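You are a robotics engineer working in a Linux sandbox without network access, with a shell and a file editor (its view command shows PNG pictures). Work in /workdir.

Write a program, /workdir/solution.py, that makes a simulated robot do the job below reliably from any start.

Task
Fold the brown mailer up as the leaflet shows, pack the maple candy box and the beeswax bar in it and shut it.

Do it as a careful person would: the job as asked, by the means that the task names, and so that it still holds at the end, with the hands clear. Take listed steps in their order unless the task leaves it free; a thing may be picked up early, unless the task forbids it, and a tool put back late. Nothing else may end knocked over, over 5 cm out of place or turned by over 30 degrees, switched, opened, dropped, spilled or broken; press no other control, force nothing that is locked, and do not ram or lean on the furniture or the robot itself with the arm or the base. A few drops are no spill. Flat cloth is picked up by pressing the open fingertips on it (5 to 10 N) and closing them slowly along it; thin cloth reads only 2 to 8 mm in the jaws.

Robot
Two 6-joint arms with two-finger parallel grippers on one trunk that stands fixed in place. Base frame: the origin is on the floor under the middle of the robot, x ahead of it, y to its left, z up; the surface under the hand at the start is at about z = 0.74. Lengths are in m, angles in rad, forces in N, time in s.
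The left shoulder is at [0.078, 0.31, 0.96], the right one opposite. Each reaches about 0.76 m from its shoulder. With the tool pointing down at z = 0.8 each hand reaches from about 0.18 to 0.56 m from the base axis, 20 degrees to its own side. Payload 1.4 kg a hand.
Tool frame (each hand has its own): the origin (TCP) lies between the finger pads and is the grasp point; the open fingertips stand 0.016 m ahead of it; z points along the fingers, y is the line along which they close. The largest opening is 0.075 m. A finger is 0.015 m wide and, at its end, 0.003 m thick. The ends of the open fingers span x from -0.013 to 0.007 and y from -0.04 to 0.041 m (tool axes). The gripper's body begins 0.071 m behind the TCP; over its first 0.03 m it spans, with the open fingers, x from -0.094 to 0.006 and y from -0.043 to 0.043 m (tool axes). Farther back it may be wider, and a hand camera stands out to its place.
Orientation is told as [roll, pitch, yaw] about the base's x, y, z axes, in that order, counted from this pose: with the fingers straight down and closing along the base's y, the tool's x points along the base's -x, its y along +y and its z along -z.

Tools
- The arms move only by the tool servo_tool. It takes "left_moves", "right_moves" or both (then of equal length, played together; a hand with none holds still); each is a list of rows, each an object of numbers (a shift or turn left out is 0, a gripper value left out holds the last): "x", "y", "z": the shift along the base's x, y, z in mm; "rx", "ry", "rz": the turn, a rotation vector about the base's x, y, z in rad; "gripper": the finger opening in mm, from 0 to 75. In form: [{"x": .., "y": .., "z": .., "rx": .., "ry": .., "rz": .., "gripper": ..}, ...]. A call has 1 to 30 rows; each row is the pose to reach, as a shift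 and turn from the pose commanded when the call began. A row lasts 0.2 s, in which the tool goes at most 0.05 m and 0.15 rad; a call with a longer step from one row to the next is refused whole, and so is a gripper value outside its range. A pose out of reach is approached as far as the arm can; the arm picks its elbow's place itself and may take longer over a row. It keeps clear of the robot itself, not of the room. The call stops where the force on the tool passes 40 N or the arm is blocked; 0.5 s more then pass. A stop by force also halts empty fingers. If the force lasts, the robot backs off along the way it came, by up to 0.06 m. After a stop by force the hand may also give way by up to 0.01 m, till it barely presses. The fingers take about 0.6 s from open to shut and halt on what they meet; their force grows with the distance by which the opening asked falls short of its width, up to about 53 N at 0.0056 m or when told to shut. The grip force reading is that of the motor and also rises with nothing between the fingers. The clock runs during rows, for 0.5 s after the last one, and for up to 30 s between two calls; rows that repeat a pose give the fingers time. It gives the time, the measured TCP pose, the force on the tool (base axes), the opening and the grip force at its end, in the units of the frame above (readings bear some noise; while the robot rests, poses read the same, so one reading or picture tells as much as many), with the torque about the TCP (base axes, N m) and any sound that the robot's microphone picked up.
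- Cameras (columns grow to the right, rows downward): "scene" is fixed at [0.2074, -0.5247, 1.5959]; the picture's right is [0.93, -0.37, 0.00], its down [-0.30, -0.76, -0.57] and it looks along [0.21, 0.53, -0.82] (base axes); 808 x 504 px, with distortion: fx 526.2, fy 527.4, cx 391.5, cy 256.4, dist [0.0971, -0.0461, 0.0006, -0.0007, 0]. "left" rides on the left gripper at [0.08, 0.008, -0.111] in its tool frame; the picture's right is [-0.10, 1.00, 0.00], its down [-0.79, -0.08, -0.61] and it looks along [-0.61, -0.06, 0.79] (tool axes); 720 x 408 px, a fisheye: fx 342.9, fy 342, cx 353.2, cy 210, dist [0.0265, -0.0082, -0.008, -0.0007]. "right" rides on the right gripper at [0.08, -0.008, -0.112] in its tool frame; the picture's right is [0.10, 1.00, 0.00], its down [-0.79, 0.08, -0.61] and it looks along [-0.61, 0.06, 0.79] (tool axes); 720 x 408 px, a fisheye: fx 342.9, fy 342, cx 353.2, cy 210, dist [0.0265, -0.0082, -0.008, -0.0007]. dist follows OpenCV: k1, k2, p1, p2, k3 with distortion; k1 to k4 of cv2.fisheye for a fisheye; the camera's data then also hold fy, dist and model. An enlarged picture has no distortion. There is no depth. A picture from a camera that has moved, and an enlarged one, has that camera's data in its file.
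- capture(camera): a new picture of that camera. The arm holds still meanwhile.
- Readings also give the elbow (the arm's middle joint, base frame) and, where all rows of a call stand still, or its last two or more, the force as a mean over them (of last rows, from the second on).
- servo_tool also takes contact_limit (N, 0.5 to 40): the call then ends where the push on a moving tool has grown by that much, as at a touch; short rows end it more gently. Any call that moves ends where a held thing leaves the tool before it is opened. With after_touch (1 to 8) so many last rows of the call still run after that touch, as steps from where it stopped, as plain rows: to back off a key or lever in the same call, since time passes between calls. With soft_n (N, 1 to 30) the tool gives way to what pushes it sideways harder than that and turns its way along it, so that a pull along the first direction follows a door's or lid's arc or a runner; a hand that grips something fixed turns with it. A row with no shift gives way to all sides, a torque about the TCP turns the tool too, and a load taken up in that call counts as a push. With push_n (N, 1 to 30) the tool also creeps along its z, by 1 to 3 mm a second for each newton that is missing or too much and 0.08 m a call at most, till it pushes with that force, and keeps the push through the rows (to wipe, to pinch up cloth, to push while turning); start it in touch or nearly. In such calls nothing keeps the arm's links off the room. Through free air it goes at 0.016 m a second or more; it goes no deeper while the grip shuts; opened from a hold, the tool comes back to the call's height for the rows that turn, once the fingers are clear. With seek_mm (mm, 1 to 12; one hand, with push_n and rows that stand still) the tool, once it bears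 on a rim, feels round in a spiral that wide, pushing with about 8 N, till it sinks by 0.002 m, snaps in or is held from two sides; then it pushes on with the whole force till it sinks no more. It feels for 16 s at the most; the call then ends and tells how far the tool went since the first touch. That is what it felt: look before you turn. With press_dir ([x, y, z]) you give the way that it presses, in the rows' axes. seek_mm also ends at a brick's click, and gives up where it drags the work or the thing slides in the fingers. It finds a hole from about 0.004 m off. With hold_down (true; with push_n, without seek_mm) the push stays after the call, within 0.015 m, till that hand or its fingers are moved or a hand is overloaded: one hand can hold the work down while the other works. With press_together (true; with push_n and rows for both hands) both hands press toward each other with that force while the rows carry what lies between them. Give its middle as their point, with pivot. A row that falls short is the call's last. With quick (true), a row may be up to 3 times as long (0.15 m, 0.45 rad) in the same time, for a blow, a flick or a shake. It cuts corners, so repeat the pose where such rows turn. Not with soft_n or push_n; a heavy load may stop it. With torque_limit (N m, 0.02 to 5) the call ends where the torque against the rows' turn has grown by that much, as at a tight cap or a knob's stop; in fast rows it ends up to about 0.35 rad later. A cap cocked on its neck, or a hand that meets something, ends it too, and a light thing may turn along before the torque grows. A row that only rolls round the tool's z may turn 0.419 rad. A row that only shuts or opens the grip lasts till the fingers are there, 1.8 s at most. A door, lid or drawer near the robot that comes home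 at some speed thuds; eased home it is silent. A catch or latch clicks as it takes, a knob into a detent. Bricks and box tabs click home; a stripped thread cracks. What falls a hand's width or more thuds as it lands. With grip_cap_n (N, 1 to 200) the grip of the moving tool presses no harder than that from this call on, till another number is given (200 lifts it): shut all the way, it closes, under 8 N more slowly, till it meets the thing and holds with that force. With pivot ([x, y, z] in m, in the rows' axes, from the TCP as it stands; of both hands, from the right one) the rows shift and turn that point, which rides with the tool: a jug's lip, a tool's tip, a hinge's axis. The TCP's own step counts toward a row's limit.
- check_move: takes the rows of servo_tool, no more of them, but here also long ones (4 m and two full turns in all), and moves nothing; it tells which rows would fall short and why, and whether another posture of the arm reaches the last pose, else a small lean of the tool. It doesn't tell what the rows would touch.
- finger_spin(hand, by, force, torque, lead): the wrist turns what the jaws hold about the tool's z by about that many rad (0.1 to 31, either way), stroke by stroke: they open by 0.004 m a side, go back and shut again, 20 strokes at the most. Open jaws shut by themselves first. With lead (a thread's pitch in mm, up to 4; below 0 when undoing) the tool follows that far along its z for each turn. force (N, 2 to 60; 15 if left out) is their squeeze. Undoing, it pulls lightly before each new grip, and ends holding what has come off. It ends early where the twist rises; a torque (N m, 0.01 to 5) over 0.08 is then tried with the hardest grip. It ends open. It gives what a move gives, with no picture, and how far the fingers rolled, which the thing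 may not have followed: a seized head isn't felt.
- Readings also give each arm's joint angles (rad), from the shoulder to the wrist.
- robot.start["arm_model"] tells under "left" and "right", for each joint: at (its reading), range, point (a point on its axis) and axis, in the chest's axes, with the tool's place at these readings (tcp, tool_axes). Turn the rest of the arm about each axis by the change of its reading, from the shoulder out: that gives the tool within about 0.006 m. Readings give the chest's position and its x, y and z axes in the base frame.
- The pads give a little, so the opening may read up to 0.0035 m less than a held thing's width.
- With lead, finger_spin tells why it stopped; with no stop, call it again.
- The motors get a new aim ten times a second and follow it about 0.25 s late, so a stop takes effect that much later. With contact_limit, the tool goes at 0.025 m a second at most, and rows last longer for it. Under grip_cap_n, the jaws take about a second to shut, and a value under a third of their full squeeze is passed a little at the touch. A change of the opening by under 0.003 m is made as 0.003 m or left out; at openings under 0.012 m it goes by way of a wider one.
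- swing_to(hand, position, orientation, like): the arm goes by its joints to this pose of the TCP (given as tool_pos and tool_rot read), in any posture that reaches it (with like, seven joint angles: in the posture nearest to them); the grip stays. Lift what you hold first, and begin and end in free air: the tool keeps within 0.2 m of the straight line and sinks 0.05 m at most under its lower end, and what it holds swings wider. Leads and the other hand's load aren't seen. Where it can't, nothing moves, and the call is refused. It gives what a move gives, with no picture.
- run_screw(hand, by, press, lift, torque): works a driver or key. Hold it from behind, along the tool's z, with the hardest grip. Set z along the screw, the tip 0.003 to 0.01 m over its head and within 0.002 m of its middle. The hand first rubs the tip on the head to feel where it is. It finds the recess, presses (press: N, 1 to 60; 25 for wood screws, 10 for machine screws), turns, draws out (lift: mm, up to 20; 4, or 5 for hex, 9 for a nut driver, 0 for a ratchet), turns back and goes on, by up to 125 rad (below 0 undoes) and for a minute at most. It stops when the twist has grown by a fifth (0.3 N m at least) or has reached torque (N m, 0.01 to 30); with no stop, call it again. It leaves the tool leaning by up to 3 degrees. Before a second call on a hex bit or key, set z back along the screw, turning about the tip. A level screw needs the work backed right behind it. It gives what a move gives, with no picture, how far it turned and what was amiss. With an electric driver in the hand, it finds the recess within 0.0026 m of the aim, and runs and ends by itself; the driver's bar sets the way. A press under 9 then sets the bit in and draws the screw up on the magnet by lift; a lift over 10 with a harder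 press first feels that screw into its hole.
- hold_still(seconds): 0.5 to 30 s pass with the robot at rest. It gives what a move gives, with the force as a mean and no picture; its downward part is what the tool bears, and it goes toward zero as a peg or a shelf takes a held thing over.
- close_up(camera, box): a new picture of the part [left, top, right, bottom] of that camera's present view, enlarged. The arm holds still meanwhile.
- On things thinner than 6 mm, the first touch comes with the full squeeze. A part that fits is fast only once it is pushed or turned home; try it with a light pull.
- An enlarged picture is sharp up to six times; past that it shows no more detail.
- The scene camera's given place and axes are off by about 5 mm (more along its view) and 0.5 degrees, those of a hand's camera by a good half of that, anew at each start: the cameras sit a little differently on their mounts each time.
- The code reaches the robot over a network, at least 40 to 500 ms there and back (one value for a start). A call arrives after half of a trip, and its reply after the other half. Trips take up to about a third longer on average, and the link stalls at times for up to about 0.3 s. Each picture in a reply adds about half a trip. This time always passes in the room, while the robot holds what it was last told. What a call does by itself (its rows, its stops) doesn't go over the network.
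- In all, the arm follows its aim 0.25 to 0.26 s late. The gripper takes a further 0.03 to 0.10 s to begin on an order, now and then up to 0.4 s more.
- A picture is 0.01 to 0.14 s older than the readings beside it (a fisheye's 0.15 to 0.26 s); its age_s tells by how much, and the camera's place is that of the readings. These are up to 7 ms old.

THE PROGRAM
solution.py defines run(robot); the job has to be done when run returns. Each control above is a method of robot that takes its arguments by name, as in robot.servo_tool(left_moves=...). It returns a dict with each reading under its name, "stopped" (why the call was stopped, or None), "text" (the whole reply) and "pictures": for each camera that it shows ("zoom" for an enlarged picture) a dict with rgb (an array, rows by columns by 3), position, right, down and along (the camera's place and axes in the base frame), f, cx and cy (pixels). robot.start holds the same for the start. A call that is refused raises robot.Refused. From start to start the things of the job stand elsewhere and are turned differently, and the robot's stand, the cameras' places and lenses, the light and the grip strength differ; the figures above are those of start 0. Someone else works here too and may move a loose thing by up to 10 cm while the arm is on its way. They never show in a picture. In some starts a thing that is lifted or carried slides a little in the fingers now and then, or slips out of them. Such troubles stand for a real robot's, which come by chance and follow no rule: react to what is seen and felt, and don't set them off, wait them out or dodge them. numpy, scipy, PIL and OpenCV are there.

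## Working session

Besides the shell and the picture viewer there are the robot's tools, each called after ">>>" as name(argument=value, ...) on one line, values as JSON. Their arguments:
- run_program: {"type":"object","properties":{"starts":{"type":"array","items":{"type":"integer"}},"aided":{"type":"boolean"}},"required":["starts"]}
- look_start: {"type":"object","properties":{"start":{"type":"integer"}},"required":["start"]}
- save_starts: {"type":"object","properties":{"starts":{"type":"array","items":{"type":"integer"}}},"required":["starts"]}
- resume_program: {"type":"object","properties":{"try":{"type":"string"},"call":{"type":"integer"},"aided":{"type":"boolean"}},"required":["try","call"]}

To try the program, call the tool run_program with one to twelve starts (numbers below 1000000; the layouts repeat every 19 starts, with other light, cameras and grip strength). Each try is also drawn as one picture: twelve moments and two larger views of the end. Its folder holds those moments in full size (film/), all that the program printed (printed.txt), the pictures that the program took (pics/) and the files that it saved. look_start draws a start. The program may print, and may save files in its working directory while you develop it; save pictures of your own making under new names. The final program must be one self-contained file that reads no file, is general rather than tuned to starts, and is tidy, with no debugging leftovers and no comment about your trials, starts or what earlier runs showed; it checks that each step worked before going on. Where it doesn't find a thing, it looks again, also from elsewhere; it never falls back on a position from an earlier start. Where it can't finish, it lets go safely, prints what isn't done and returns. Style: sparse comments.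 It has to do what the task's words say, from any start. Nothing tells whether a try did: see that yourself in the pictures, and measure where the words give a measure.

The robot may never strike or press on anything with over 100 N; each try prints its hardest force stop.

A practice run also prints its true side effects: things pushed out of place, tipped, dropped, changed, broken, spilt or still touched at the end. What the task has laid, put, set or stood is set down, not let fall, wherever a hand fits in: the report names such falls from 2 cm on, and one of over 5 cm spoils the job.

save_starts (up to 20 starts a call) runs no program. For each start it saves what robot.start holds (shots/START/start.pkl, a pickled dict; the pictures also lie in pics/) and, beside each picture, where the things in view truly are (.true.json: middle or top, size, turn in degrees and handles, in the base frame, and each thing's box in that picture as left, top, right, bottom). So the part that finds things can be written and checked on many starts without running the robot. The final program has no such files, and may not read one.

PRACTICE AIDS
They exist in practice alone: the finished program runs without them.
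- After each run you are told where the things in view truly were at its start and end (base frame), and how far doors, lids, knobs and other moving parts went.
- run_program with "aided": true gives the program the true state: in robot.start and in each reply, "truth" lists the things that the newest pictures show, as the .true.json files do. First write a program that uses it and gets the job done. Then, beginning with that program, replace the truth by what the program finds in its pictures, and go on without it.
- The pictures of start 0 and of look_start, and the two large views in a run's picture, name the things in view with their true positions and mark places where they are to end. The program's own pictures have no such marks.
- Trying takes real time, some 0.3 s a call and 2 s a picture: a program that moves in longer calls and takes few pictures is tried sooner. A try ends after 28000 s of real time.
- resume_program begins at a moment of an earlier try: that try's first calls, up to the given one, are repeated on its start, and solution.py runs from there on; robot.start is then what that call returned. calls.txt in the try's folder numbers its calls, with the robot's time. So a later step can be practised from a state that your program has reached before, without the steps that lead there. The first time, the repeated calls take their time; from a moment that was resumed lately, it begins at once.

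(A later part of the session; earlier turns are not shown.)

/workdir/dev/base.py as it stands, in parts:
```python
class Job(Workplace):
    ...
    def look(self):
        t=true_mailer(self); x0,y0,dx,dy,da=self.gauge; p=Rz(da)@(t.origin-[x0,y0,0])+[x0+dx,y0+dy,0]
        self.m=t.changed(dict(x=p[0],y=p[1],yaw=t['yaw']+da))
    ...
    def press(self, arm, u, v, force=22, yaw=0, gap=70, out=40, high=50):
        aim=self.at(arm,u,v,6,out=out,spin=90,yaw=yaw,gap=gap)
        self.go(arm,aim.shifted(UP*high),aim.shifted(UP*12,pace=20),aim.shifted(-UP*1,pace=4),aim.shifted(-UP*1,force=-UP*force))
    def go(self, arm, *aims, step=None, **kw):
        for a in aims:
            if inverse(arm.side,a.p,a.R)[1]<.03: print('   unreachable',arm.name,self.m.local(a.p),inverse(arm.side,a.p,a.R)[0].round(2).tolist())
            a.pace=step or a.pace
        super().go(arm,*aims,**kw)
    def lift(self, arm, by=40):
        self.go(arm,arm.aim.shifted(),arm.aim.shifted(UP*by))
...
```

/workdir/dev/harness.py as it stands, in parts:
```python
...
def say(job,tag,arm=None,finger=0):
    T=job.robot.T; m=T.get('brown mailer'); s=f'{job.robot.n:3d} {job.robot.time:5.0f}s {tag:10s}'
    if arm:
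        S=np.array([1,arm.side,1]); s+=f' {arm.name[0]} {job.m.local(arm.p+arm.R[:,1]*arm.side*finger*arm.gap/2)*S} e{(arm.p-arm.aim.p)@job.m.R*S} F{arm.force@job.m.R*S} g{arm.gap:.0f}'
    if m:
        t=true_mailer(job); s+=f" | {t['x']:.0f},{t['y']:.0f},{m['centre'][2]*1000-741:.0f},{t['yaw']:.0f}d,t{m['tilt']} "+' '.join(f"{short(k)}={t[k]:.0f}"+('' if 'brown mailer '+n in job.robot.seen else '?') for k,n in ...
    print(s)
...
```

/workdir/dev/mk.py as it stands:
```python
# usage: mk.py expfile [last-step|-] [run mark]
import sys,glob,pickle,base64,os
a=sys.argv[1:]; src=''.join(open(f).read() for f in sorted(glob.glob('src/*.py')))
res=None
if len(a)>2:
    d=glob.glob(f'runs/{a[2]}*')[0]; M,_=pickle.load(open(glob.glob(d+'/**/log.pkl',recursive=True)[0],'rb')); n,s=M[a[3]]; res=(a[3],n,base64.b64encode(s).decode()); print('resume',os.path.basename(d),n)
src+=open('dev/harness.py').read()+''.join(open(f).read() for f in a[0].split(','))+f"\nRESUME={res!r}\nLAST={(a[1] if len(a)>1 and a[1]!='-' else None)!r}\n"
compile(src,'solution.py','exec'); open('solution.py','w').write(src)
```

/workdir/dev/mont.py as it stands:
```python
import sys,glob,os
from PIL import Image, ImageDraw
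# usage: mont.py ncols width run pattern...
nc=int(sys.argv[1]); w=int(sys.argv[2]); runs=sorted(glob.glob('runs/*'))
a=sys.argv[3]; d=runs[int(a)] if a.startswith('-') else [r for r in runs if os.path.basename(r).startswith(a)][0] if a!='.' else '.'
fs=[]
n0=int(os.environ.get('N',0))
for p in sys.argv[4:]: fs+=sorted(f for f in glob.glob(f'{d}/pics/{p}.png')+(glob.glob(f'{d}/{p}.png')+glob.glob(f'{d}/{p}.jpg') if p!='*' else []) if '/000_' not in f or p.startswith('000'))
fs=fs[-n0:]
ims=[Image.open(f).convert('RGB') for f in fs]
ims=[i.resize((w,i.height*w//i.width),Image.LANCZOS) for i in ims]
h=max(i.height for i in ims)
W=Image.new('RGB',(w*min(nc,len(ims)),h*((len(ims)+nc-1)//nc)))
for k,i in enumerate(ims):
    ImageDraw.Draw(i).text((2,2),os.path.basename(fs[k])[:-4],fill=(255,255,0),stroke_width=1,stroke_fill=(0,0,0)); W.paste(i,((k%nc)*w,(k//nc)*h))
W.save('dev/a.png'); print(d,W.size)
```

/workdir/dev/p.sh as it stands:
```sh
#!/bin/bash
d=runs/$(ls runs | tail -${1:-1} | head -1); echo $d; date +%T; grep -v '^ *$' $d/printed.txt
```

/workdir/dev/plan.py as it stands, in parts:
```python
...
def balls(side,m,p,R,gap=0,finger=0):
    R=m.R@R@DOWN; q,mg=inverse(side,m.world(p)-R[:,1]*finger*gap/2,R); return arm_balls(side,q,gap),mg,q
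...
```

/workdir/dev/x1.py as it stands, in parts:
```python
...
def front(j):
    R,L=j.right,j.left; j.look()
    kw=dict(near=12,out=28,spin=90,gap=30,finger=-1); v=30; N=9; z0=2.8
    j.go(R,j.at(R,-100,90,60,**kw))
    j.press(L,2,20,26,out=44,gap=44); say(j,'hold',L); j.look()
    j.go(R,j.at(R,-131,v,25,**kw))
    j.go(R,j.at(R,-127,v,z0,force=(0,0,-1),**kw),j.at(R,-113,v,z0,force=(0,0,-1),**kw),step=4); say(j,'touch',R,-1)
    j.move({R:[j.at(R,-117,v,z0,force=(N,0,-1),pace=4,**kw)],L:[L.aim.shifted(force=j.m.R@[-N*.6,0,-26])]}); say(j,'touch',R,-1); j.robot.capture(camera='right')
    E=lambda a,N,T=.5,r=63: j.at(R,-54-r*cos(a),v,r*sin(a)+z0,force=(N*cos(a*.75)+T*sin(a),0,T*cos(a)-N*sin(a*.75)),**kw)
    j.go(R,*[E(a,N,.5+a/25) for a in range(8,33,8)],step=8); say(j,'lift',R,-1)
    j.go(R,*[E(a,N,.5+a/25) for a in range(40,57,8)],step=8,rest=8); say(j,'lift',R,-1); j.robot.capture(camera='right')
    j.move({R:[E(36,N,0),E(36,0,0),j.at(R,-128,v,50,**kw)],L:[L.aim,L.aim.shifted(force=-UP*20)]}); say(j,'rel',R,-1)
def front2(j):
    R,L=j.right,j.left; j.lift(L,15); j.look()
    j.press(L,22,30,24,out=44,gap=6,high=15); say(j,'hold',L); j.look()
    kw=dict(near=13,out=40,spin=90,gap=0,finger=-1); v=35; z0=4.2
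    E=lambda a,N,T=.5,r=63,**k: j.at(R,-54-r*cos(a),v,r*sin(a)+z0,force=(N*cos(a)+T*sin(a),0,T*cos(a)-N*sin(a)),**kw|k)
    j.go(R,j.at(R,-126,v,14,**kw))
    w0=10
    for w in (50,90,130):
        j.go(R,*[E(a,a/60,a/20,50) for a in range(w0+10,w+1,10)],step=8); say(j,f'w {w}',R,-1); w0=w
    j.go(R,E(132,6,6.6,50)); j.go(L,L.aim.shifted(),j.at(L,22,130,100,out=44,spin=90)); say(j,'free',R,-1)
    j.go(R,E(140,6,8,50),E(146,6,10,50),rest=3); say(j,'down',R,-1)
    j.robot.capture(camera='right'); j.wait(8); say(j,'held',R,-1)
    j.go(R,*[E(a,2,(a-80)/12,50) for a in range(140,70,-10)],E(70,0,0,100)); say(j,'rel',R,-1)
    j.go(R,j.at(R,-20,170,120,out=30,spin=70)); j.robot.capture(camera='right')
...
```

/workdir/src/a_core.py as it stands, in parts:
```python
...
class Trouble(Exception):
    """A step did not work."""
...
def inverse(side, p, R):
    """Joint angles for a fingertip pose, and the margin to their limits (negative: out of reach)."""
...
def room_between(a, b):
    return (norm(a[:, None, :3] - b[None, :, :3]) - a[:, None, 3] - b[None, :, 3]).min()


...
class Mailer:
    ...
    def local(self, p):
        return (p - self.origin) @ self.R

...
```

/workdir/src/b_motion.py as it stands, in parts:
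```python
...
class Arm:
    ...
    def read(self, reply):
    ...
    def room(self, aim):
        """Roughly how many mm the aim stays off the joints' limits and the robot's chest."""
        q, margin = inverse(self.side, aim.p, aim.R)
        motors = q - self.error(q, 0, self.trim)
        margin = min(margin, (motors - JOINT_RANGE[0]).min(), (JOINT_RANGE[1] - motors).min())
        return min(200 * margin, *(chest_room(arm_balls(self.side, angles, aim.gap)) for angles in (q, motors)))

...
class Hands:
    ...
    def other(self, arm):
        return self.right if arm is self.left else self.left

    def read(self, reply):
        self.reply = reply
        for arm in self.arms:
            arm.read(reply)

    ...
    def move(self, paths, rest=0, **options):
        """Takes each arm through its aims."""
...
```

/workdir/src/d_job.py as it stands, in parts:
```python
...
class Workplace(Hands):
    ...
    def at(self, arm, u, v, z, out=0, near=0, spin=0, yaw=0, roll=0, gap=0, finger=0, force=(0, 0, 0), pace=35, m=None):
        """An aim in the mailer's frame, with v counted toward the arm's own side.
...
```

```bash
cd /workdir && python3 - <<'EOF'
s=open('dev/base.py').read()
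s=s.replace('''            if inverse(arm.side,a.p,a.R)[1]<.03: print('   unreachable',arm.name,self.m.local(a.p),inverse(arm.side,a.p,a.R)[0].round(2).tolist())
''','')
s=s.replace('''    def lift(self''','''    def move(self, paths, **kw):
        for arm,aims in paths.items():
            o=self.other(arm); oa=paths.get(o,[o.aim])
            r=min((arm.room(a),i) for i,a in enumerate(aims)); b=min((room_between(arm.balls(a),o.balls(oa[min(i,len(oa)-1)])),i) for i,a in enumerate(aims))
            if r[0]<30 or b[0]<20: print(f'   tight {arm.name} room {r[0]:.0f}@{r[1]} arms {b[0]:.0f}@{b[1]}',inverse(arm.side,aims[r[1]].p,aims[r[1]].R)[0].round(2).tolist())
            if r[0]<0: raise Trouble('no room')
        super().move(paths,**kw)
    def lift(self''')
open('dev/base.py','w').write(s)
s=open('dev/x1.py').read()
s=s.replace("kw=dict(near=12,out=28,spin=90,gap=30,finger=-1); v=30; N=9; z0=2.8","kw=dict(near=-10,out=40,spin=119,gap=50,finger=-1); v=40; N=7; z0=4.2")
s=s.replace("j.press(L,2,20,26","j.press(L,2,25,26")
s=s.replace("j.go(R,j.at(R,-127,v,z0,force=(0,0,-1),**kw),j.at(R,-113,v,z0,force=(0,0,-1),**kw),step=4)","j.go(R,j.at(R,-124,v,z0,**kw),step=4); say(j,'down',R,-1); j.go(R,j.at(R,-115,v,z0,force=(1,0,0),**kw),step=4)")
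s=s.replace("kw=dict(near=13,out=40,spin=90,gap=0,finger=-1); v=35","kw=dict(near=0,out=40,spin=100,gap=0,finger=-1); v=40")
open('dev/x1.py','w').write(s)
EOF
python3 dev/mk.py dev/base.py,dev/x1.py - 038_start4 place2
```

```text
resume 038_start4 70
```

>>> resume_program(try="038_start4", call=70, aided=true)

```text
start 4: the program ran to its end; ended at 189 s after 25 calls; force stops 0; side effects: none; picture: runs/039_start4/film.png
truly, at the start (base frame, m): brown mailer middle [0.419, 0.02, 0.741], turned -72.0 degrees; maple candy box middle [0.542, 0.26, 0.749], turned -105.0 degrees; brown mailer inside top [0.423, 0.021, 0.743], turned -72.0 degrees; beeswax bar middle [0.485, -0.336, 0.748], turned 107.0 degrees; brown mailer right front ear middle [0.372, -0.109, 0.741], turned to -0.0 degrees (shut 90.0, open 0.0); brown mailer front wall middle [0.338, -0.006, 0.741], turned to 0.0 degrees (shut 90.0, open 0.0); brown mailer right outer wall middle [0.455, -0.094, 0.741], turned to -0.0 degrees (shut 90.0, open 0.0); brown mailer right wall top middle [0.466, -0.128, 0.741], turned to 0.0 degrees (shut 90.0, open 0.0); brown mailer right inner wall middle [0.476, -0.16, 0.741], turned to 0.0 degrees (shut 90.0, open 0.0); brown mailer left front ear middle [0.306, 0.098, 0.741], turned to -0.0 degrees (shut 90.0, open 0.0); brown mailer right back ear middle [0.532, -0.058, 0.741], turned to 0.0 degrees (shut 90.0, open 0.0); brown mailer back wall middle [0.5, 0.046, 0.741], turned to -0.0 degrees (shut 90.0, open 0.0); brown mailer left outer wall middle [0.382, 0.134, 0.741], turned to -0.0 degrees (shut 90.0, open 0.0); brown mailer left inner wall middle [0.361, 0.2, 0.741], turned to 0.0 degrees (shut 90.0, open 0.0); brown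 mailer left wall top middle [0.372, 0.167, 0.741], turned to 0.0 degrees (shut 90.0, open 0.0); brown mailer right lid wing middle [0.611, -0.024, 0.741], turned to 0.0 degrees (shut 90.0, open 0.0)
truly, at the end (base frame, m): brown mailer middle [0.392, 0.007, 0.741], turned -94.0 degrees; maple candy box middle [0.542, 0.26, 0.749], turned -105.0 degrees; brown mailer inside top [0.396, 0.007, 0.743], turned -94.0 degrees; beeswax bar middle [0.485, -0.336, 0.748], turned 107.0 degrees; brown mailer left lid wing middle [0.504, 0.1, 0.842], turned to 0.1 degrees (shut 90.0, open 0.0); brown mailer left back ear middle [0.464, 0.111, 0.77], turned to -7.4 degrees (shut 90.0, open 0.0); brown mailer left wall top middle [0.402, 0.161, 0.742], turned to 0.2 degrees (shut 90.0, open 0.0); brown mailer left outer wall middle [0.4, 0.127, 0.742], turned to 0.0 degrees (shut 90.0, open 0.0); brown mailer left inner wall middle [0.404, 0.196, 0.742], turned to 0.0 degrees (shut 90.0, open 0.0); brown mailer right inner wall middle [0.38, -0.182, 0.742], turned to 0.0 degrees (shut 90.0, open 0.0); brown mailer right wall top middle [0.383, -0.148, 0.742], turned to 0.0 degrees (shut 90.0, open 0.0); brown mailer right outer wall middle [0.385, -0.113, 0.742], turned to 0.0 degrees (shut 90.0, open 0.0); brown mailer right lid wing middle [0.492, -0.1, 0.841], turned to -1.6 degrees (shut 90.0, open 0.0); brown mailer right back ear middle [0.45, -0.106, 0.77], turned to -7.4 degrees (shut 90.0, open 0.0); brown mailer left front ear middle [0.315, 0.121, 0.742], turned to 0.3 degrees (shut 90.0, open 0.0); brown mailer lid middle [0.497, 0.0, 0.841], turned to -26.9 degrees (shut 90.0, open 0.0)
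truly, parts that move: brown mailer right front ear turns from 90 (shut) to 0 (open) degrees: -0 at the start, -0 to 0.7 on the way, 0.7 at the end; brown mailer front wall turns from 90 (shut) to 0 (open) degrees: 0 at the start, 0 to 0 on the way, 0 at the end; brown mailer right outer wall turns from 90 (shut) to 0 (open) degrees: -0 at the start, -0 to 1.3 on the way, 0 at the end; brown mailer right wall top turns from 90 (shut) to 0 (open) degrees: 0 at the start, 0 to 0.2 on the way, 0 at the end; brown mailer right inner wall turns from 90 (shut) to 0 (open) degrees: 0 at the start, 0 to 0 on the way, 0 at the end; brown mailer left front ear turns from 90 (shut) to 0 (open) degrees: -0 at the start, -0 to 0.3 on the way, 0.3 at the end; brown mailer right back ear turns from 90 (shut) to 0 (open) degrees: 0 at the start, -21.6 to 0 on the way, -7.4 at the end; brown mailer back wall turns from 90 (shut) to 0 (open) degrees: -0 at the start, -0 to 108.2 on the way, 75 at the end
```

```bash
cd /workdir && dev/p.sh | cut -c1-170; N=4 python3 dev/mont.py 2 600 -1 '*'
```

```text
runs/039_start4
10:33:37
 72   144s hold       l [-4.1 24.4  0.6] e[-6.1 -0.6 -4.4] F[ 1.4  1.  29.8] g44 | 392,6,0,-4d,t0 back=75 lid=-27 Lbe=-7 Rbe=-7? Rw=-2?
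 74   147s down       r [-125.    40.5    3.3] e[-0.9  0.4 -1.1] F[-1.9  1.4  1.4] g50 | 392,6,0,-4d,t0 back=75 lid=-27 Lbe=-7 Rbe=-7? Rw=-2?
 75   148s touch      r [-118.8   38.5    4.4] e[-3.8 -1.7 -0. ] F[-3.  -0.3  1.9] g50 | 392,6,0,-4d,t0 back=75 lid=-27 Lbe=-7 Rbe=-7? Rw=-2?
 76   149s touch      r [-112.8   37.2    6.9] e[ 4.2 -2.6  3.3] F[-1.5 -1.3 -0.9] g50 | 392,6,0,-4d,t0 back=75 lid=-27 Lbe=-7 Rbe=-7? Rw=-2?
 78   152s lift       r [-54.1  31.8  49.4] e[52.4 -7.  16.5] F[ 0.2 -0.2 -1.7] g50 | 392,6,0,-4d,t0 back=75 lid=-27 Lbe=-7 Rbe=-7 Rw=-2?
 79   155s lift       r [-38.   39.2  61.7] e[50.5  0.2  9.2] F[-0.6 -0.1 -0.7] g50 | 392,6,0,-4d,t0 back=75 lid=-27 Lbe=-7 Rbe=-7 Rw=-2
 81   157s rel        r [-124.    37.2   50.5] e[ 3.9 -2.8  1.3] F[1.5 0.7 0.3] g50 | 392,6,0,-4d,t0 back=75 lid=-27 Lbe=-7 Rbe=-7 Rw=-2?
 81   157s MARK front | 392,6,0,-4d,t0 back=75 lid=-27 Lbe=-7 Rbe=-7 Rw=-2?
 83   162s hold       l [17.3 30.6  0.4] e[-4.7  0.6 -4.6] F[-0.3  0.2 26.2] g7 | 392,6,0,-4d,t0 back=75 lid=-27 Lbe=-7 Rbe=-7 Rw=-2?
   tight right room 23@0 arms 86@0 [0.78, 0.35, 2.55, -0.33, 1.14, -0.76]
 85   166s w 50       r [-65.6  29.8  54.4] e[ 20.5 -10.2  11.9] F[-0.2  0.1 -1.2] g0 | 392,6,0,-4d,t0 back=75 lid=-27 Lbe=-7 Rbe=-7? Rw=-2?
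 86   168s w 90       r [-24.9  38.5  61.9] e[29.1 -1.5  7.7] F[-2.   1.5  0.6] g0 | 392,6,0,-4d,t0 back=75 lid=-27 Lbe=-7 Rbe=-7 Rw=-2?
 87   170s w 130      r [-8.8 54.1 29.5] e[ 13.1  14.1 -13. ] F[-1.6 -0.2  0. ] g0 | 392,6,0,-4d,t0 back=75 lid=-27 Lbe=-7 Rbe=-7 Rw=-2?
 89   174s free       r [-31.4  65.9  13.5] e[-10.8  25.9 -27.8] F[-0.7  1.1  0. ] g0 | 392,7,0,-4d,t0 back=75 lid=-27? Lbe=-7 Rbe=-7 Rw=-2?
 90   176s down       r [-35.   68.8   4.8] e[-22.5  28.8 -27.3] F[-1.5  2.7  8.7] g0 | 392,7,0,-4d,t0 back=75 lid=-27? Lbe=-7 Rbe=-7 Rw=-2?
 92   184s held       r [-34.9  68.7   4.8] e[-22.4  28.7 -27.3] F[-2.4  3.1  7.5] g0 | 392,7,0,-4d,t0 back=75 lid=-27? Lbe=-7 Rbe=-7 Rw=-2?
 93   187s rel        r [-84.1  40.  103.8] e[4.1 0.  5.6] F[ 0.4 -0.  -0.5] g0 | 392,7,0,-4d,t0 back=75 lid=-27 Lbe=-7 Rbe=-7? Rw=-2?
 95   189s MARK front2 | 392,7,0,-4d,t0 back=75? lid=-27 Lbe=-7 Rbe=-7 Rw=-2
real 51
runs/039_start4 (1200, 680)
```

View /workdir/dev/a.png

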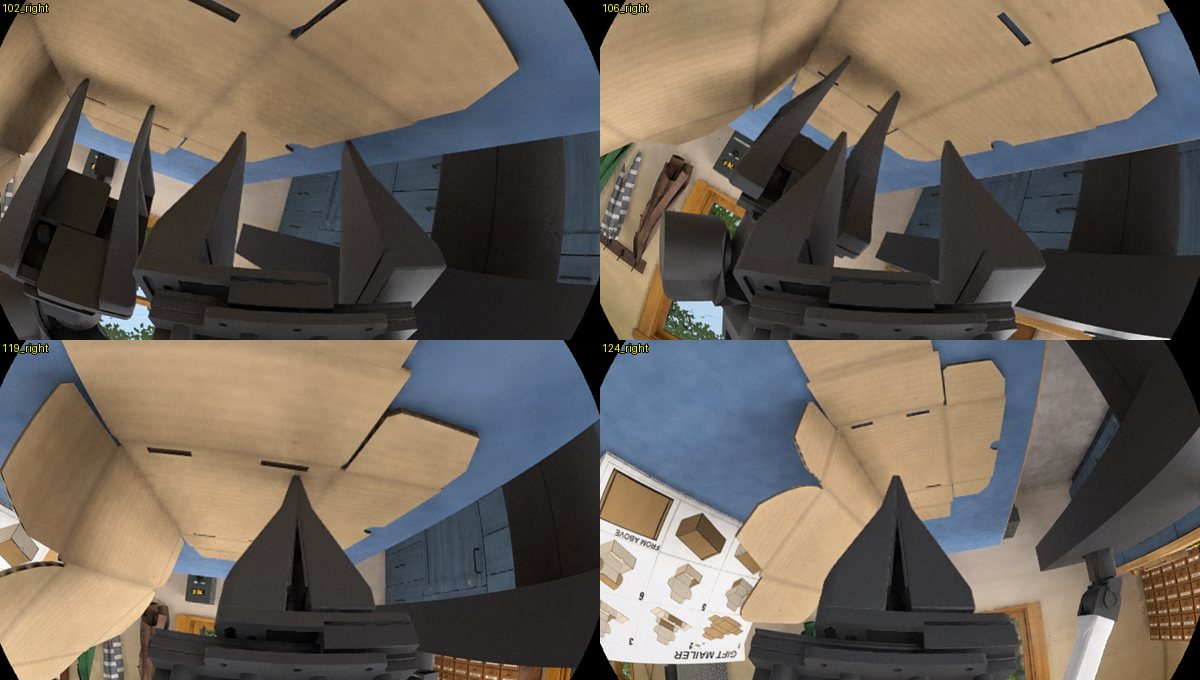

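```bash
cd /workdir && python3 - <<'EOF'
s=open('dev/x1.py').read()
s=s.replace("kw=dict(near=-10,out=40,spin=119,gap=50,finger=-1); v=40; N=7; z0=4.2","kw=dict(near=9,out=0,spin=90,gap=40,finger=-1); v=60; N=5.5; z0=0")
s=s.replace("j.press(L,2,25,26,out=44,gap=44)","j.press(L,8,25,26,out=46,gap=44)")
s=s.replace("range(40,57,8)],step=8,rest=8); say(j,'lift',R,-1); j.robot.capture(camera='right')","range(40,49,8)],step=8,rest=8); say(j,'lift',R,-1); j.robot.capture(camera='right')")
s=s.replace("E(36,N,0),E(36,0,0)","E(30,N,0),E(30,0,0)")
s=s.replace("    R,L=j.right,j.left; j.lift(L,15); j.look()\n","    R,L=j.right,j.left; j.lift(L,15); j.look(); assert j.m['front']>10\n")
open('dev/x1.py','w').write(s)
EOF
python3 dev/mk.py dev/base.py,dev/x1.py - 038_start4 place2
```

```text
resume 038_start4 70
```

>>> resume_program(try="038_start4", call=70, aided=true)

```text
start 4: the program ran to its end; ended at 158 s after 12 calls; force stops 0; side effects: none; picture: runs/040_start4/film.png
truly, at the start (base frame, m): brown mailer middle [0.419, 0.02, 0.741], turned -72.0 degrees; maple candy box middle [0.542, 0.26, 0.749], turned -105.0 degrees; brown mailer inside top [0.423, 0.021, 0.743], turned -72.0 degrees; beeswax bar middle [0.485, -0.336, 0.748], turned 107.0 degrees; brown mailer right front ear middle [0.372, -0.109, 0.741], turned to -0.0 degrees (shut 90.0, open 0.0); brown mailer front wall middle [0.338, -0.006, 0.741], turned to 0.0 degrees (shut 90.0, open 0.0); brown mailer right outer wall middle [0.455, -0.094, 0.741], turned to -0.0 degrees (shut 90.0, open 0.0); brown mailer right wall top middle [0.466, -0.128, 0.741], turned to 0.0 degrees (shut 90.0, open 0.0); brown mailer right inner wall middle [0.476, -0.16, 0.741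], turned to 0.0 degrees (shut 90.0, open 0.0); brown mailer left front ear middle [0.306, 0.098, 0.741], turned to -0.0 degrees (shut 90.0, open 0.0); brown mailer right back ear middle [0.532, -0.058, 0.741], turned to 0.0 degrees (shut 90.0, open 0.0); brown mailer back wall middle [0.5, 0.046, 0.741], turned to -0.0 degrees (shut 90.0, open 0.0); brown mailer left outer wall middle [0.382, 0.134, 0.741], turned to -0.0 degrees (shut 90.0, open 0.0); brown mailer left inner wall middle [0.361, 0.2, 0.741], turned to 0.0 degrees (shut 90.0, open 0.0); brown mailer left wall top middle [0.372, 0.167, 0.741], turned to 0.0 degrees (shut 90.0, open 0.0); brown mailer right lid wing middle [0.611, -0.024, 0.741], turned to 0.0 degrees (shut 90.0, open 0.0)
truly, at the end (base frame, m): brown mailer middle [0.392, 0.007, 0.741], turned -94.0 degrees; maple candy box middle [0.542, 0.26, 0.749], turned -105.0 degrees; brown mailer inside top [0.396, 0.006, 0.743], turned -94.0 degrees; beeswax bar middle [0.485, -0.336, 0.748], turned 107.0 degrees; brown mailer back wall middle [0.454, 0.003, 0.772], turned to 75.0 degrees (shut 90.0, open 0.0); brown mailer right front ear middle [0.302, -0.097, 0.742], turned to 0.7 degrees (shut 90.0, open 0.0); brown mailer left outer wall middle [0.4, 0.127, 0.741], turned to -0.0 degrees (shut 90.0, open 0.0); brown mailer left back ear middle [0.464, 0.111, 0.77], turned to -7.4 degrees (shut 90.0, open 0.0); brown mailer front wall middle [0.307, 0.012, 0.742], turned to 0.1 degrees (shut 90.0, open 0.0); brown mailer left front ear middle [0.315, 0.12, 0.742], turned to 0.3 degrees (shut 90.0, open 0.0); brown mailer lid middle [0.497, 0.0, 0.841], turned to -26.9 degrees (shut 90.0, open 0.0); brown mailer left wall top middle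 [0.402, 0.161, 0.742], turned to 0.2 degrees (shut 90.0, open 0.0); brown mailer left lid wing middle [0.504, 0.1, 0.842], turned to 0.1 degrees (shut 90.0, open 0.0); brown mailer right outer wall middle [0.385, -0.113, 0.741], turned to -0.0 degrees (shut 90.0, open 0.0); brown mailer right back ear middle [0.45, -0.106, 0.77], turned to -7.4 degrees (shut 90.0, open 0.0); brown mailer left inner wall middle [0.404, 0.195, 0.742], turned to 0.0 degrees (shut 90.0, open 0.0)
truly, parts that move: brown mailer right front ear turns from 90 (shut) to 0 (open) degrees: -0 at the start, -0 to 0.7 on the way, 0.7 at the end; brown mailer front wall turns from 90 (shut) to 0 (open) degrees: 0 at the start, 0 to 0.1 on the way, 0.1 at the end; brown mailer right outer wall turns from 90 (shut) to 0 (open) degrees: -0 at the start, -0 to -0 on the way, -0 at the end; brown mailer right wall top turns from 90 (shut) to 0 (open) degrees: 0 at the start, 0 to 0 on the way, 0 at the end; brown mailer right inner wall turns from 90 (shut) to 0 (open) degrees: 0 at the start, 0 to 0 on the way, 0 at the end; brown mailer left front ear turns from 90 (shut) to 0 (open) degrees: -0 at the start, -0 to 0.3 on the way, 0.3 at the end; brown mailer right back ear turns from 90 (shut) to 0 (open) degrees: 0 at the start, -7.4 to 0 on the way, -7.4 at the end; brown mailer back wall turns from 90 (shut) to 0 (open) degrees: -0 at the start, -0 to 75 on the way, 75 at the end
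```

```bash
cd /workdir && dev/p.sh | cut -c1-170
```

```text
runs/040_start4
10:34:55
 72   144s hold       l [-0.6 19.7  0.9] e[-8.6 -5.3 -4.1] F[ 1.7  0.1 29.2] g44 | 392,7,0,-4d,t0 back=75 lid=-27 Lbe=-7 Rbe=-7? Rw=-2?
 74   147s down       r [-123.6   60.9   -0.3] e[ 0.3  0.8 -0.2] F[-0.9  0.5  0.6] g40 | 392,7,0,-4d,t0 back=75 lid=-27 Lbe=-7 Rbe=-7 Rw=-2?
 75   148s touch      r [-114.9   62.     1.1] e[0.2 2.  0.9] F[-2.2  1.   1.4] g40 | 392,7,0,-4d,t0 back=75 lid=-27 Lbe=-7 Rbe=-7 Rw=-2?
 76   149s touch      r [-115.    61.9   -0.4] e[ 2.1  1.8 -0.4] F[-3.5 -1.8  1.8] g40 | 392,7,0,-4d,t0 back=75 lid=-27 Lbe=-7 Rbe=-7 Rw=-2?
   tight right room 49@0 arms 18@3 [0.96, 0.6, 1.95, 0.5, 1.71, -0.54]
 78   152s lift       r [-89.7  56.9  31.7] e[17.3 -3.7 -0.4] F[-3.6 -0.7 -2.5] g40 | 392,7,0,-4d,t0 back=75 lid=-27 Lbe=-7 Rbe=-7 Rw=-2?
   tight right room 62@0 arms 10@1 [0.93, 0.55, 1.89, 0.62, 1.7, -0.57]
 79   154s lift       r [-90.3  61.9  39.8] e[ 5.5  0.8 -6.6] F[-5.9 -0.3 -4.2] g40 | 392,7,0,-4d,t0 back=75 lid=-27 Lbe=-7 Rbe=-7 Rw=-2?
   tight right room 36@2 arms 19@0 [0.99, 0.49, 1.94, 0.64, 1.71, -0.51]
   tight left room 162@0 arms 19@0 [-0.46, 0.72, 1.92, 0.13, 2.3, 1.05]
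 81   156s rel        r [-122.3   59.9   50.4] e[ 5.7 -0.1  0.7] F[ 0.9 -1.4  0.2] g40 | 392,7,0,-4d,t0 back=75 lid=-27 Lbe=-7 Rbe=-7 Rw=-2?
 81   156s MARK front | 392,7,0,-4d,t0 back=75 lid=-27 Lbe=-7 Rbe=-7 Rw=-2?
Traceback (most recent call last):
  File "solution.py", line 602, in run
    f(job); mark(job,f.__name__)
    ~^^^^^
  File "solution.py", line 707, in front2
    R,L=j.right,j.left; j.lift(L,15); j.look(); assert j.m['front']>10
                                                       ^^^^^^^^^^^^^^^
AssertionError
 82   158s failed     | 392,7,0,-4d,t0 back=75 lid=-27 Lbe=-7 Rbe=-7 Rw=-2?
real 24
```

```bash
cd /workdir && ls && ls dev src && wc -l src/*.py dev/base.py dev/x1.py dev/plan.py dev/harness.py dev/mk.py && cat src/a_core.py
```

```text
dev
pics
runs
shots
solution.py
src
start0
dev:
a.png
base.py
cal1.pkl
cal1.py
cal2.py
cam.py
e1.py
e2.py
e3.py
e4.py
e5.py
e6.py
e7.py
e8.py
e9.py
flat.py
geo0.py
harness.py
hid1.pkl
id.py
lib0.py
lib1.py
m0.png
m1.png
m2.png
m3.png
mk.py
mont.py
p.sh
plan.py
poses.pkl
t.py
x1.py
x2.py
x3.py

src:
a_core.py
b_motion.py
c_vision.py
d_job.py
  185 src/a_core.py
  150 src/b_motion.py
  137 src/c_vision.py
   57 src/d_job.py
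   30 dev/base.py
   84 dev/x1.py
   89 dev/plan.py
   77 dev/harness.py
    8 dev/mk.py
  817 total
"""Folds the mailer, packs the candy box and the beeswax bar, and shuts the lid.

Lengths are in mm and hinge angles in degrees. The mailer's frame has its origin on the table under
the middle of its base, u from the front wall toward the lid, v to the left and z up.
"""
import cv2
import numpy as np
from scipy.ndimage import map_coordinates
from scipy.optimize import least_squares
from scipy.spatial.transform import Rotation

TABLE = 740.0
CARD = 2.8
TIP = 16.0
DOWN = np.diag([-1.0, 1.0, -1.0])
UP = np.array([0.0, 0.0, 1.0])
LEFT, RIGHT = 1, -1


class Trouble(Exception):
    """A step did not work."""


def turn(vector):
    return cv2.Rodrigues(np.asarray(vector, float))[0]


def turn_of(R):
    return Rotation.from_matrix(R).as_rotvec()


def Rx(deg):
    return turn([np.radians(deg), 0, 0])


def Ry(deg):
    return turn([0, np.radians(deg), 0])


def Rz(deg):
    return turn([0, 0, np.radians(deg)])


def cos(deg):
    return np.cos(np.radians(deg))


def sin(deg):
    return np.sin(np.radians(deg))


def norm(v):
    return np.linalg.norm(v, axis=-1)


# ---------------------------------------------------------------- the arms' geometry

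JOINT_RANGE = np.array([[-2.58, -1.54, 0.03, -1.54, 0.03, -2.06], [2.58, 2.06, 3.05, 1.54, 3.11, 2.06]])
AXES = np.array([[0, 0, 1], [0, 1, 0], [0, 1, 0], [0, 1, 0], [0, 0, -1], [1, 0, 0]], float)
LINKS = np.array([[20, 0, 0], [0, 0, 264], [245, 0, 60], [74, 0, 0], [0, 0, 0], [182.3, 0, -44]], float)
FLANGE = np.array([[0.0, 0, 1], [0, 1, 0], [-1, 0, 0]])
RAISED = np.array([0, 0, np.pi / 2, 0, np.pi / 2, 0])


def forward(side, q):
    """Fingertip, tool axes, and each joint's point and axis."""
    p, R, points, axes = np.array([60.0, 300 * side, 960]), np.eye(3), [], []
    for axis, link, angle in zip(AXES, LINKS, q - RAISED):
        points.append(p)
        axes.append(R @ axis)
        R = R @ turn(axis * angle)
        p = p + R @ link
    return p, R @ FLANGE, np.array(points), np.array(axes)


def inverse(side, p, R):
    """Joint angles for a fingertip pose, and the margin to their limits (negative: out of reach)."""
    R = R @ FLANGE.T
    x, y, z = p - R @ LINKS[5] - [60, 300 * side, 960]
    azimuth = np.arctan2(y, x)
    R = turn([0, 0, -azimuth]) @ R
    pitch = np.arctan2(-R[2, 0], R[0, 0])
    x, z = np.hypot(x, y) - 20 - 74 * np.cos(pitch), z + 74 * np.sin(pitch)
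    upper, fore = 264, np.hypot(245, 60)
    stretch = (x * x + z * z - upper ** 2 - fore ** 2) / (2 * upper * fore)
    bend = np.arccos(np.clip(stretch, -1, 1))
    shoulder = np.arctan2(x, z) - np.arctan2(fore * np.sin(bend), upper + fore * np.cos(bend))
    elbow = bend + np.arctan2(60, 245)
    q = np.array([azimuth, shoulder, elbow, pitch - shoulder - elbow + np.pi / 2,
                  np.arccos(np.clip(R[1, 0], -1, 1)), np.arctan2(-R[1, 2], R[1, 1])])
    margin = min((q - JOINT_RANGE[0]).min(), (JOINT_RANGE[1] - q).min(), 1 - stretch)
    return np.clip(q, *JOINT_RANGE), margin


def arm_balls(side, q, gap):
    """The arm as spheres: rows of x, y, z and radius."""
    p, R, joints, axes = forward(side, q)
    hand = [(x, s * (gap / 2 + r), z, r) for s in (-1, 1)
            for z, back, r in ((-3, -5, 2), (-12, -13, 3), (-24, -24, 4), (-38, -36, 7), (-54, -56, 10))
            for x in np.linspace(back + r, 6.5 - r, 4)]
    hand += [(x, y, -80, 16) for x in (-10, -32, -55, -78) for y in (-30, 0, 30)]
    hand += [(-44, 0, z, 30) for z in (-115, -140, -165, -185)] + [(-85, 0, -112, 16)]
    hand += [(x, 6 * side, -140, 8) for x in (0, 20, 40, 60)] + [(88, 8 * side, -137, 16)]
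    hand = np.array(hand, float)
    links = [(*(joints[4] - axes[4] * d), 33) for d in (30, 55)]
    links += [(*(joints[i] + (joints[i + 1] - joints[i]) * t), 40) for i in (1, 2) for t in np.linspace(0.3, 1, 6)]
    return np.r_[np.c_[p + hand[:, :3] @ R.T, hand[:, 3]], links]


def chest_room(balls):
    x, z, radius = balls[:-12, [0, 2, 3]].T
    return (np.hypot(np.maximum(x - 180, 0), np.maximum(np.abs(z - 868) - 25, 0)) - radius).min()


def room_between(a, b):
    return (norm(a[:, None, :3] - b[None, :, :3]) - a[:, None, 3] - b[None, :, 3]).min()


# ---------------------------------------------------------------- the mailer's geometry

def mirrored(half):
    return half + [(u, -v) for u, v in half[::-1] if v]


def blank():
    """Each panel's parent, a point on its hinge, its direction from the hinge, and its flat outline."""
    panels = {
        'base': (None, (0, 0), (1, 0), mirrored([(-54, 88.3), (54, 88.3)])),
        'front': ('base', (-54, 0), (-1, 0), mirrored([(-107, 0), (-110, 7), (-117, 10), (-117, 85), (-54, 85)])),
        'back': ('base', (54, 0), (1, 0), mirrored([(54, 85), (117.1, 85)])),
        'lid': ('back', (117.1, 0), (1, 0), mirrored([(117.1, 77), (221.6, 77)])),
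        'tuck': ('lid', (221.6, 0), (1, 0), mirrored([(221.6, 72.4), (257, 72.4), (266, 70.5), (273, 66),
                                                      (277.4, 59.3), (279.2, 51)]))}
    ear = [(57.7, 85), (57.7, 130.7), (61.8, 134.7), (99, 134.7), (113.7, 110), (115.2, 85)]
    flaps = {
        'front ear': ('front', 85, [(-u, v) for u, v in ear[::-1]]),
        'back ear': ('back', 85, ear),
        'wing': ('lid', 77, [(120.5, 77), (121.5, 86), (124.5, 93), (131, 103.7), (141.2, 114.2),
                             (154.2, 124.2), (165.2, 130.9), (196.5, 130.9), (215.7, 77)]),
        'outer': ('base', 88.3, [(-55.7, 88.3), (-55.7, 151.3), (55.7, 151.3), (55.7, 88.3)]),
        'top': ('outer', 151.3, [(-52, 151.3), (-52, 158.2), (52, 158.2), (52, 151.3)]),
        'inner': ('top', 158.2, [(-51.8, 158.2), (-48.6, 218.9), (-40.3, 218.9), (-37, 221.7), (-20.5, 221.7),
                                 (-17, 218.9), (17, 218.9), (20.5, 221.7), (37, 221.7), (40.3, 218.9),
                                 (48.6, 218.9), (51.8, 158.2)])}
    for side in (LEFT, RIGHT):
        for name, (parent, hinge, outline) in flaps.items():
            panels[name, side] = (parent if parent in panels else (parent, side), (0, side * hinge), (0, side),
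                                  [(u, side * v) for u, v in outline[::side]])
    return {name: (parent, np.array([*hinge, CARD / 2]), np.array([*out, 0.0]), np.array(outline, float))
            for name, (parent, hinge, out, outline) in panels.items()}


PANELS = blank()


class Mailer:
    """Where the mailer lies and how far each hinge is folded."""

    def __init__(self, values):
        self.values = {'z': 0.0, **{name: 0.0 for name in PANELS}, **values}
        self.origin = np.array([self['x'], self['y'], TABLE + self['z']])
        self.R = Rz(self['yaw'])

    def __getitem__(self, key):
        return self.values[key]

    def changed(self, values):
        return Mailer({**self.values, **values})

    def world(self, p):
        return self.origin + np.asarray(p, float) @ self.R.T

    def local(self, p):
        return (p - self.origin) @ self.R

    def frames(self):
        """For each panel, R and t that take its flat coordinates to the base frame."""
        frames = {None: (self.R, self.origin)}
        for name, (parent, hinge, out, _) in PANELS.items():
            R, t = frames[parent]
            folded = R @ turn(np.radians(self[name]) * np.array([out[1], -out[0], 0]))
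            frames[name] = folded, t + (R - folded) @ hinge
        del frames[None]
        return frames
```

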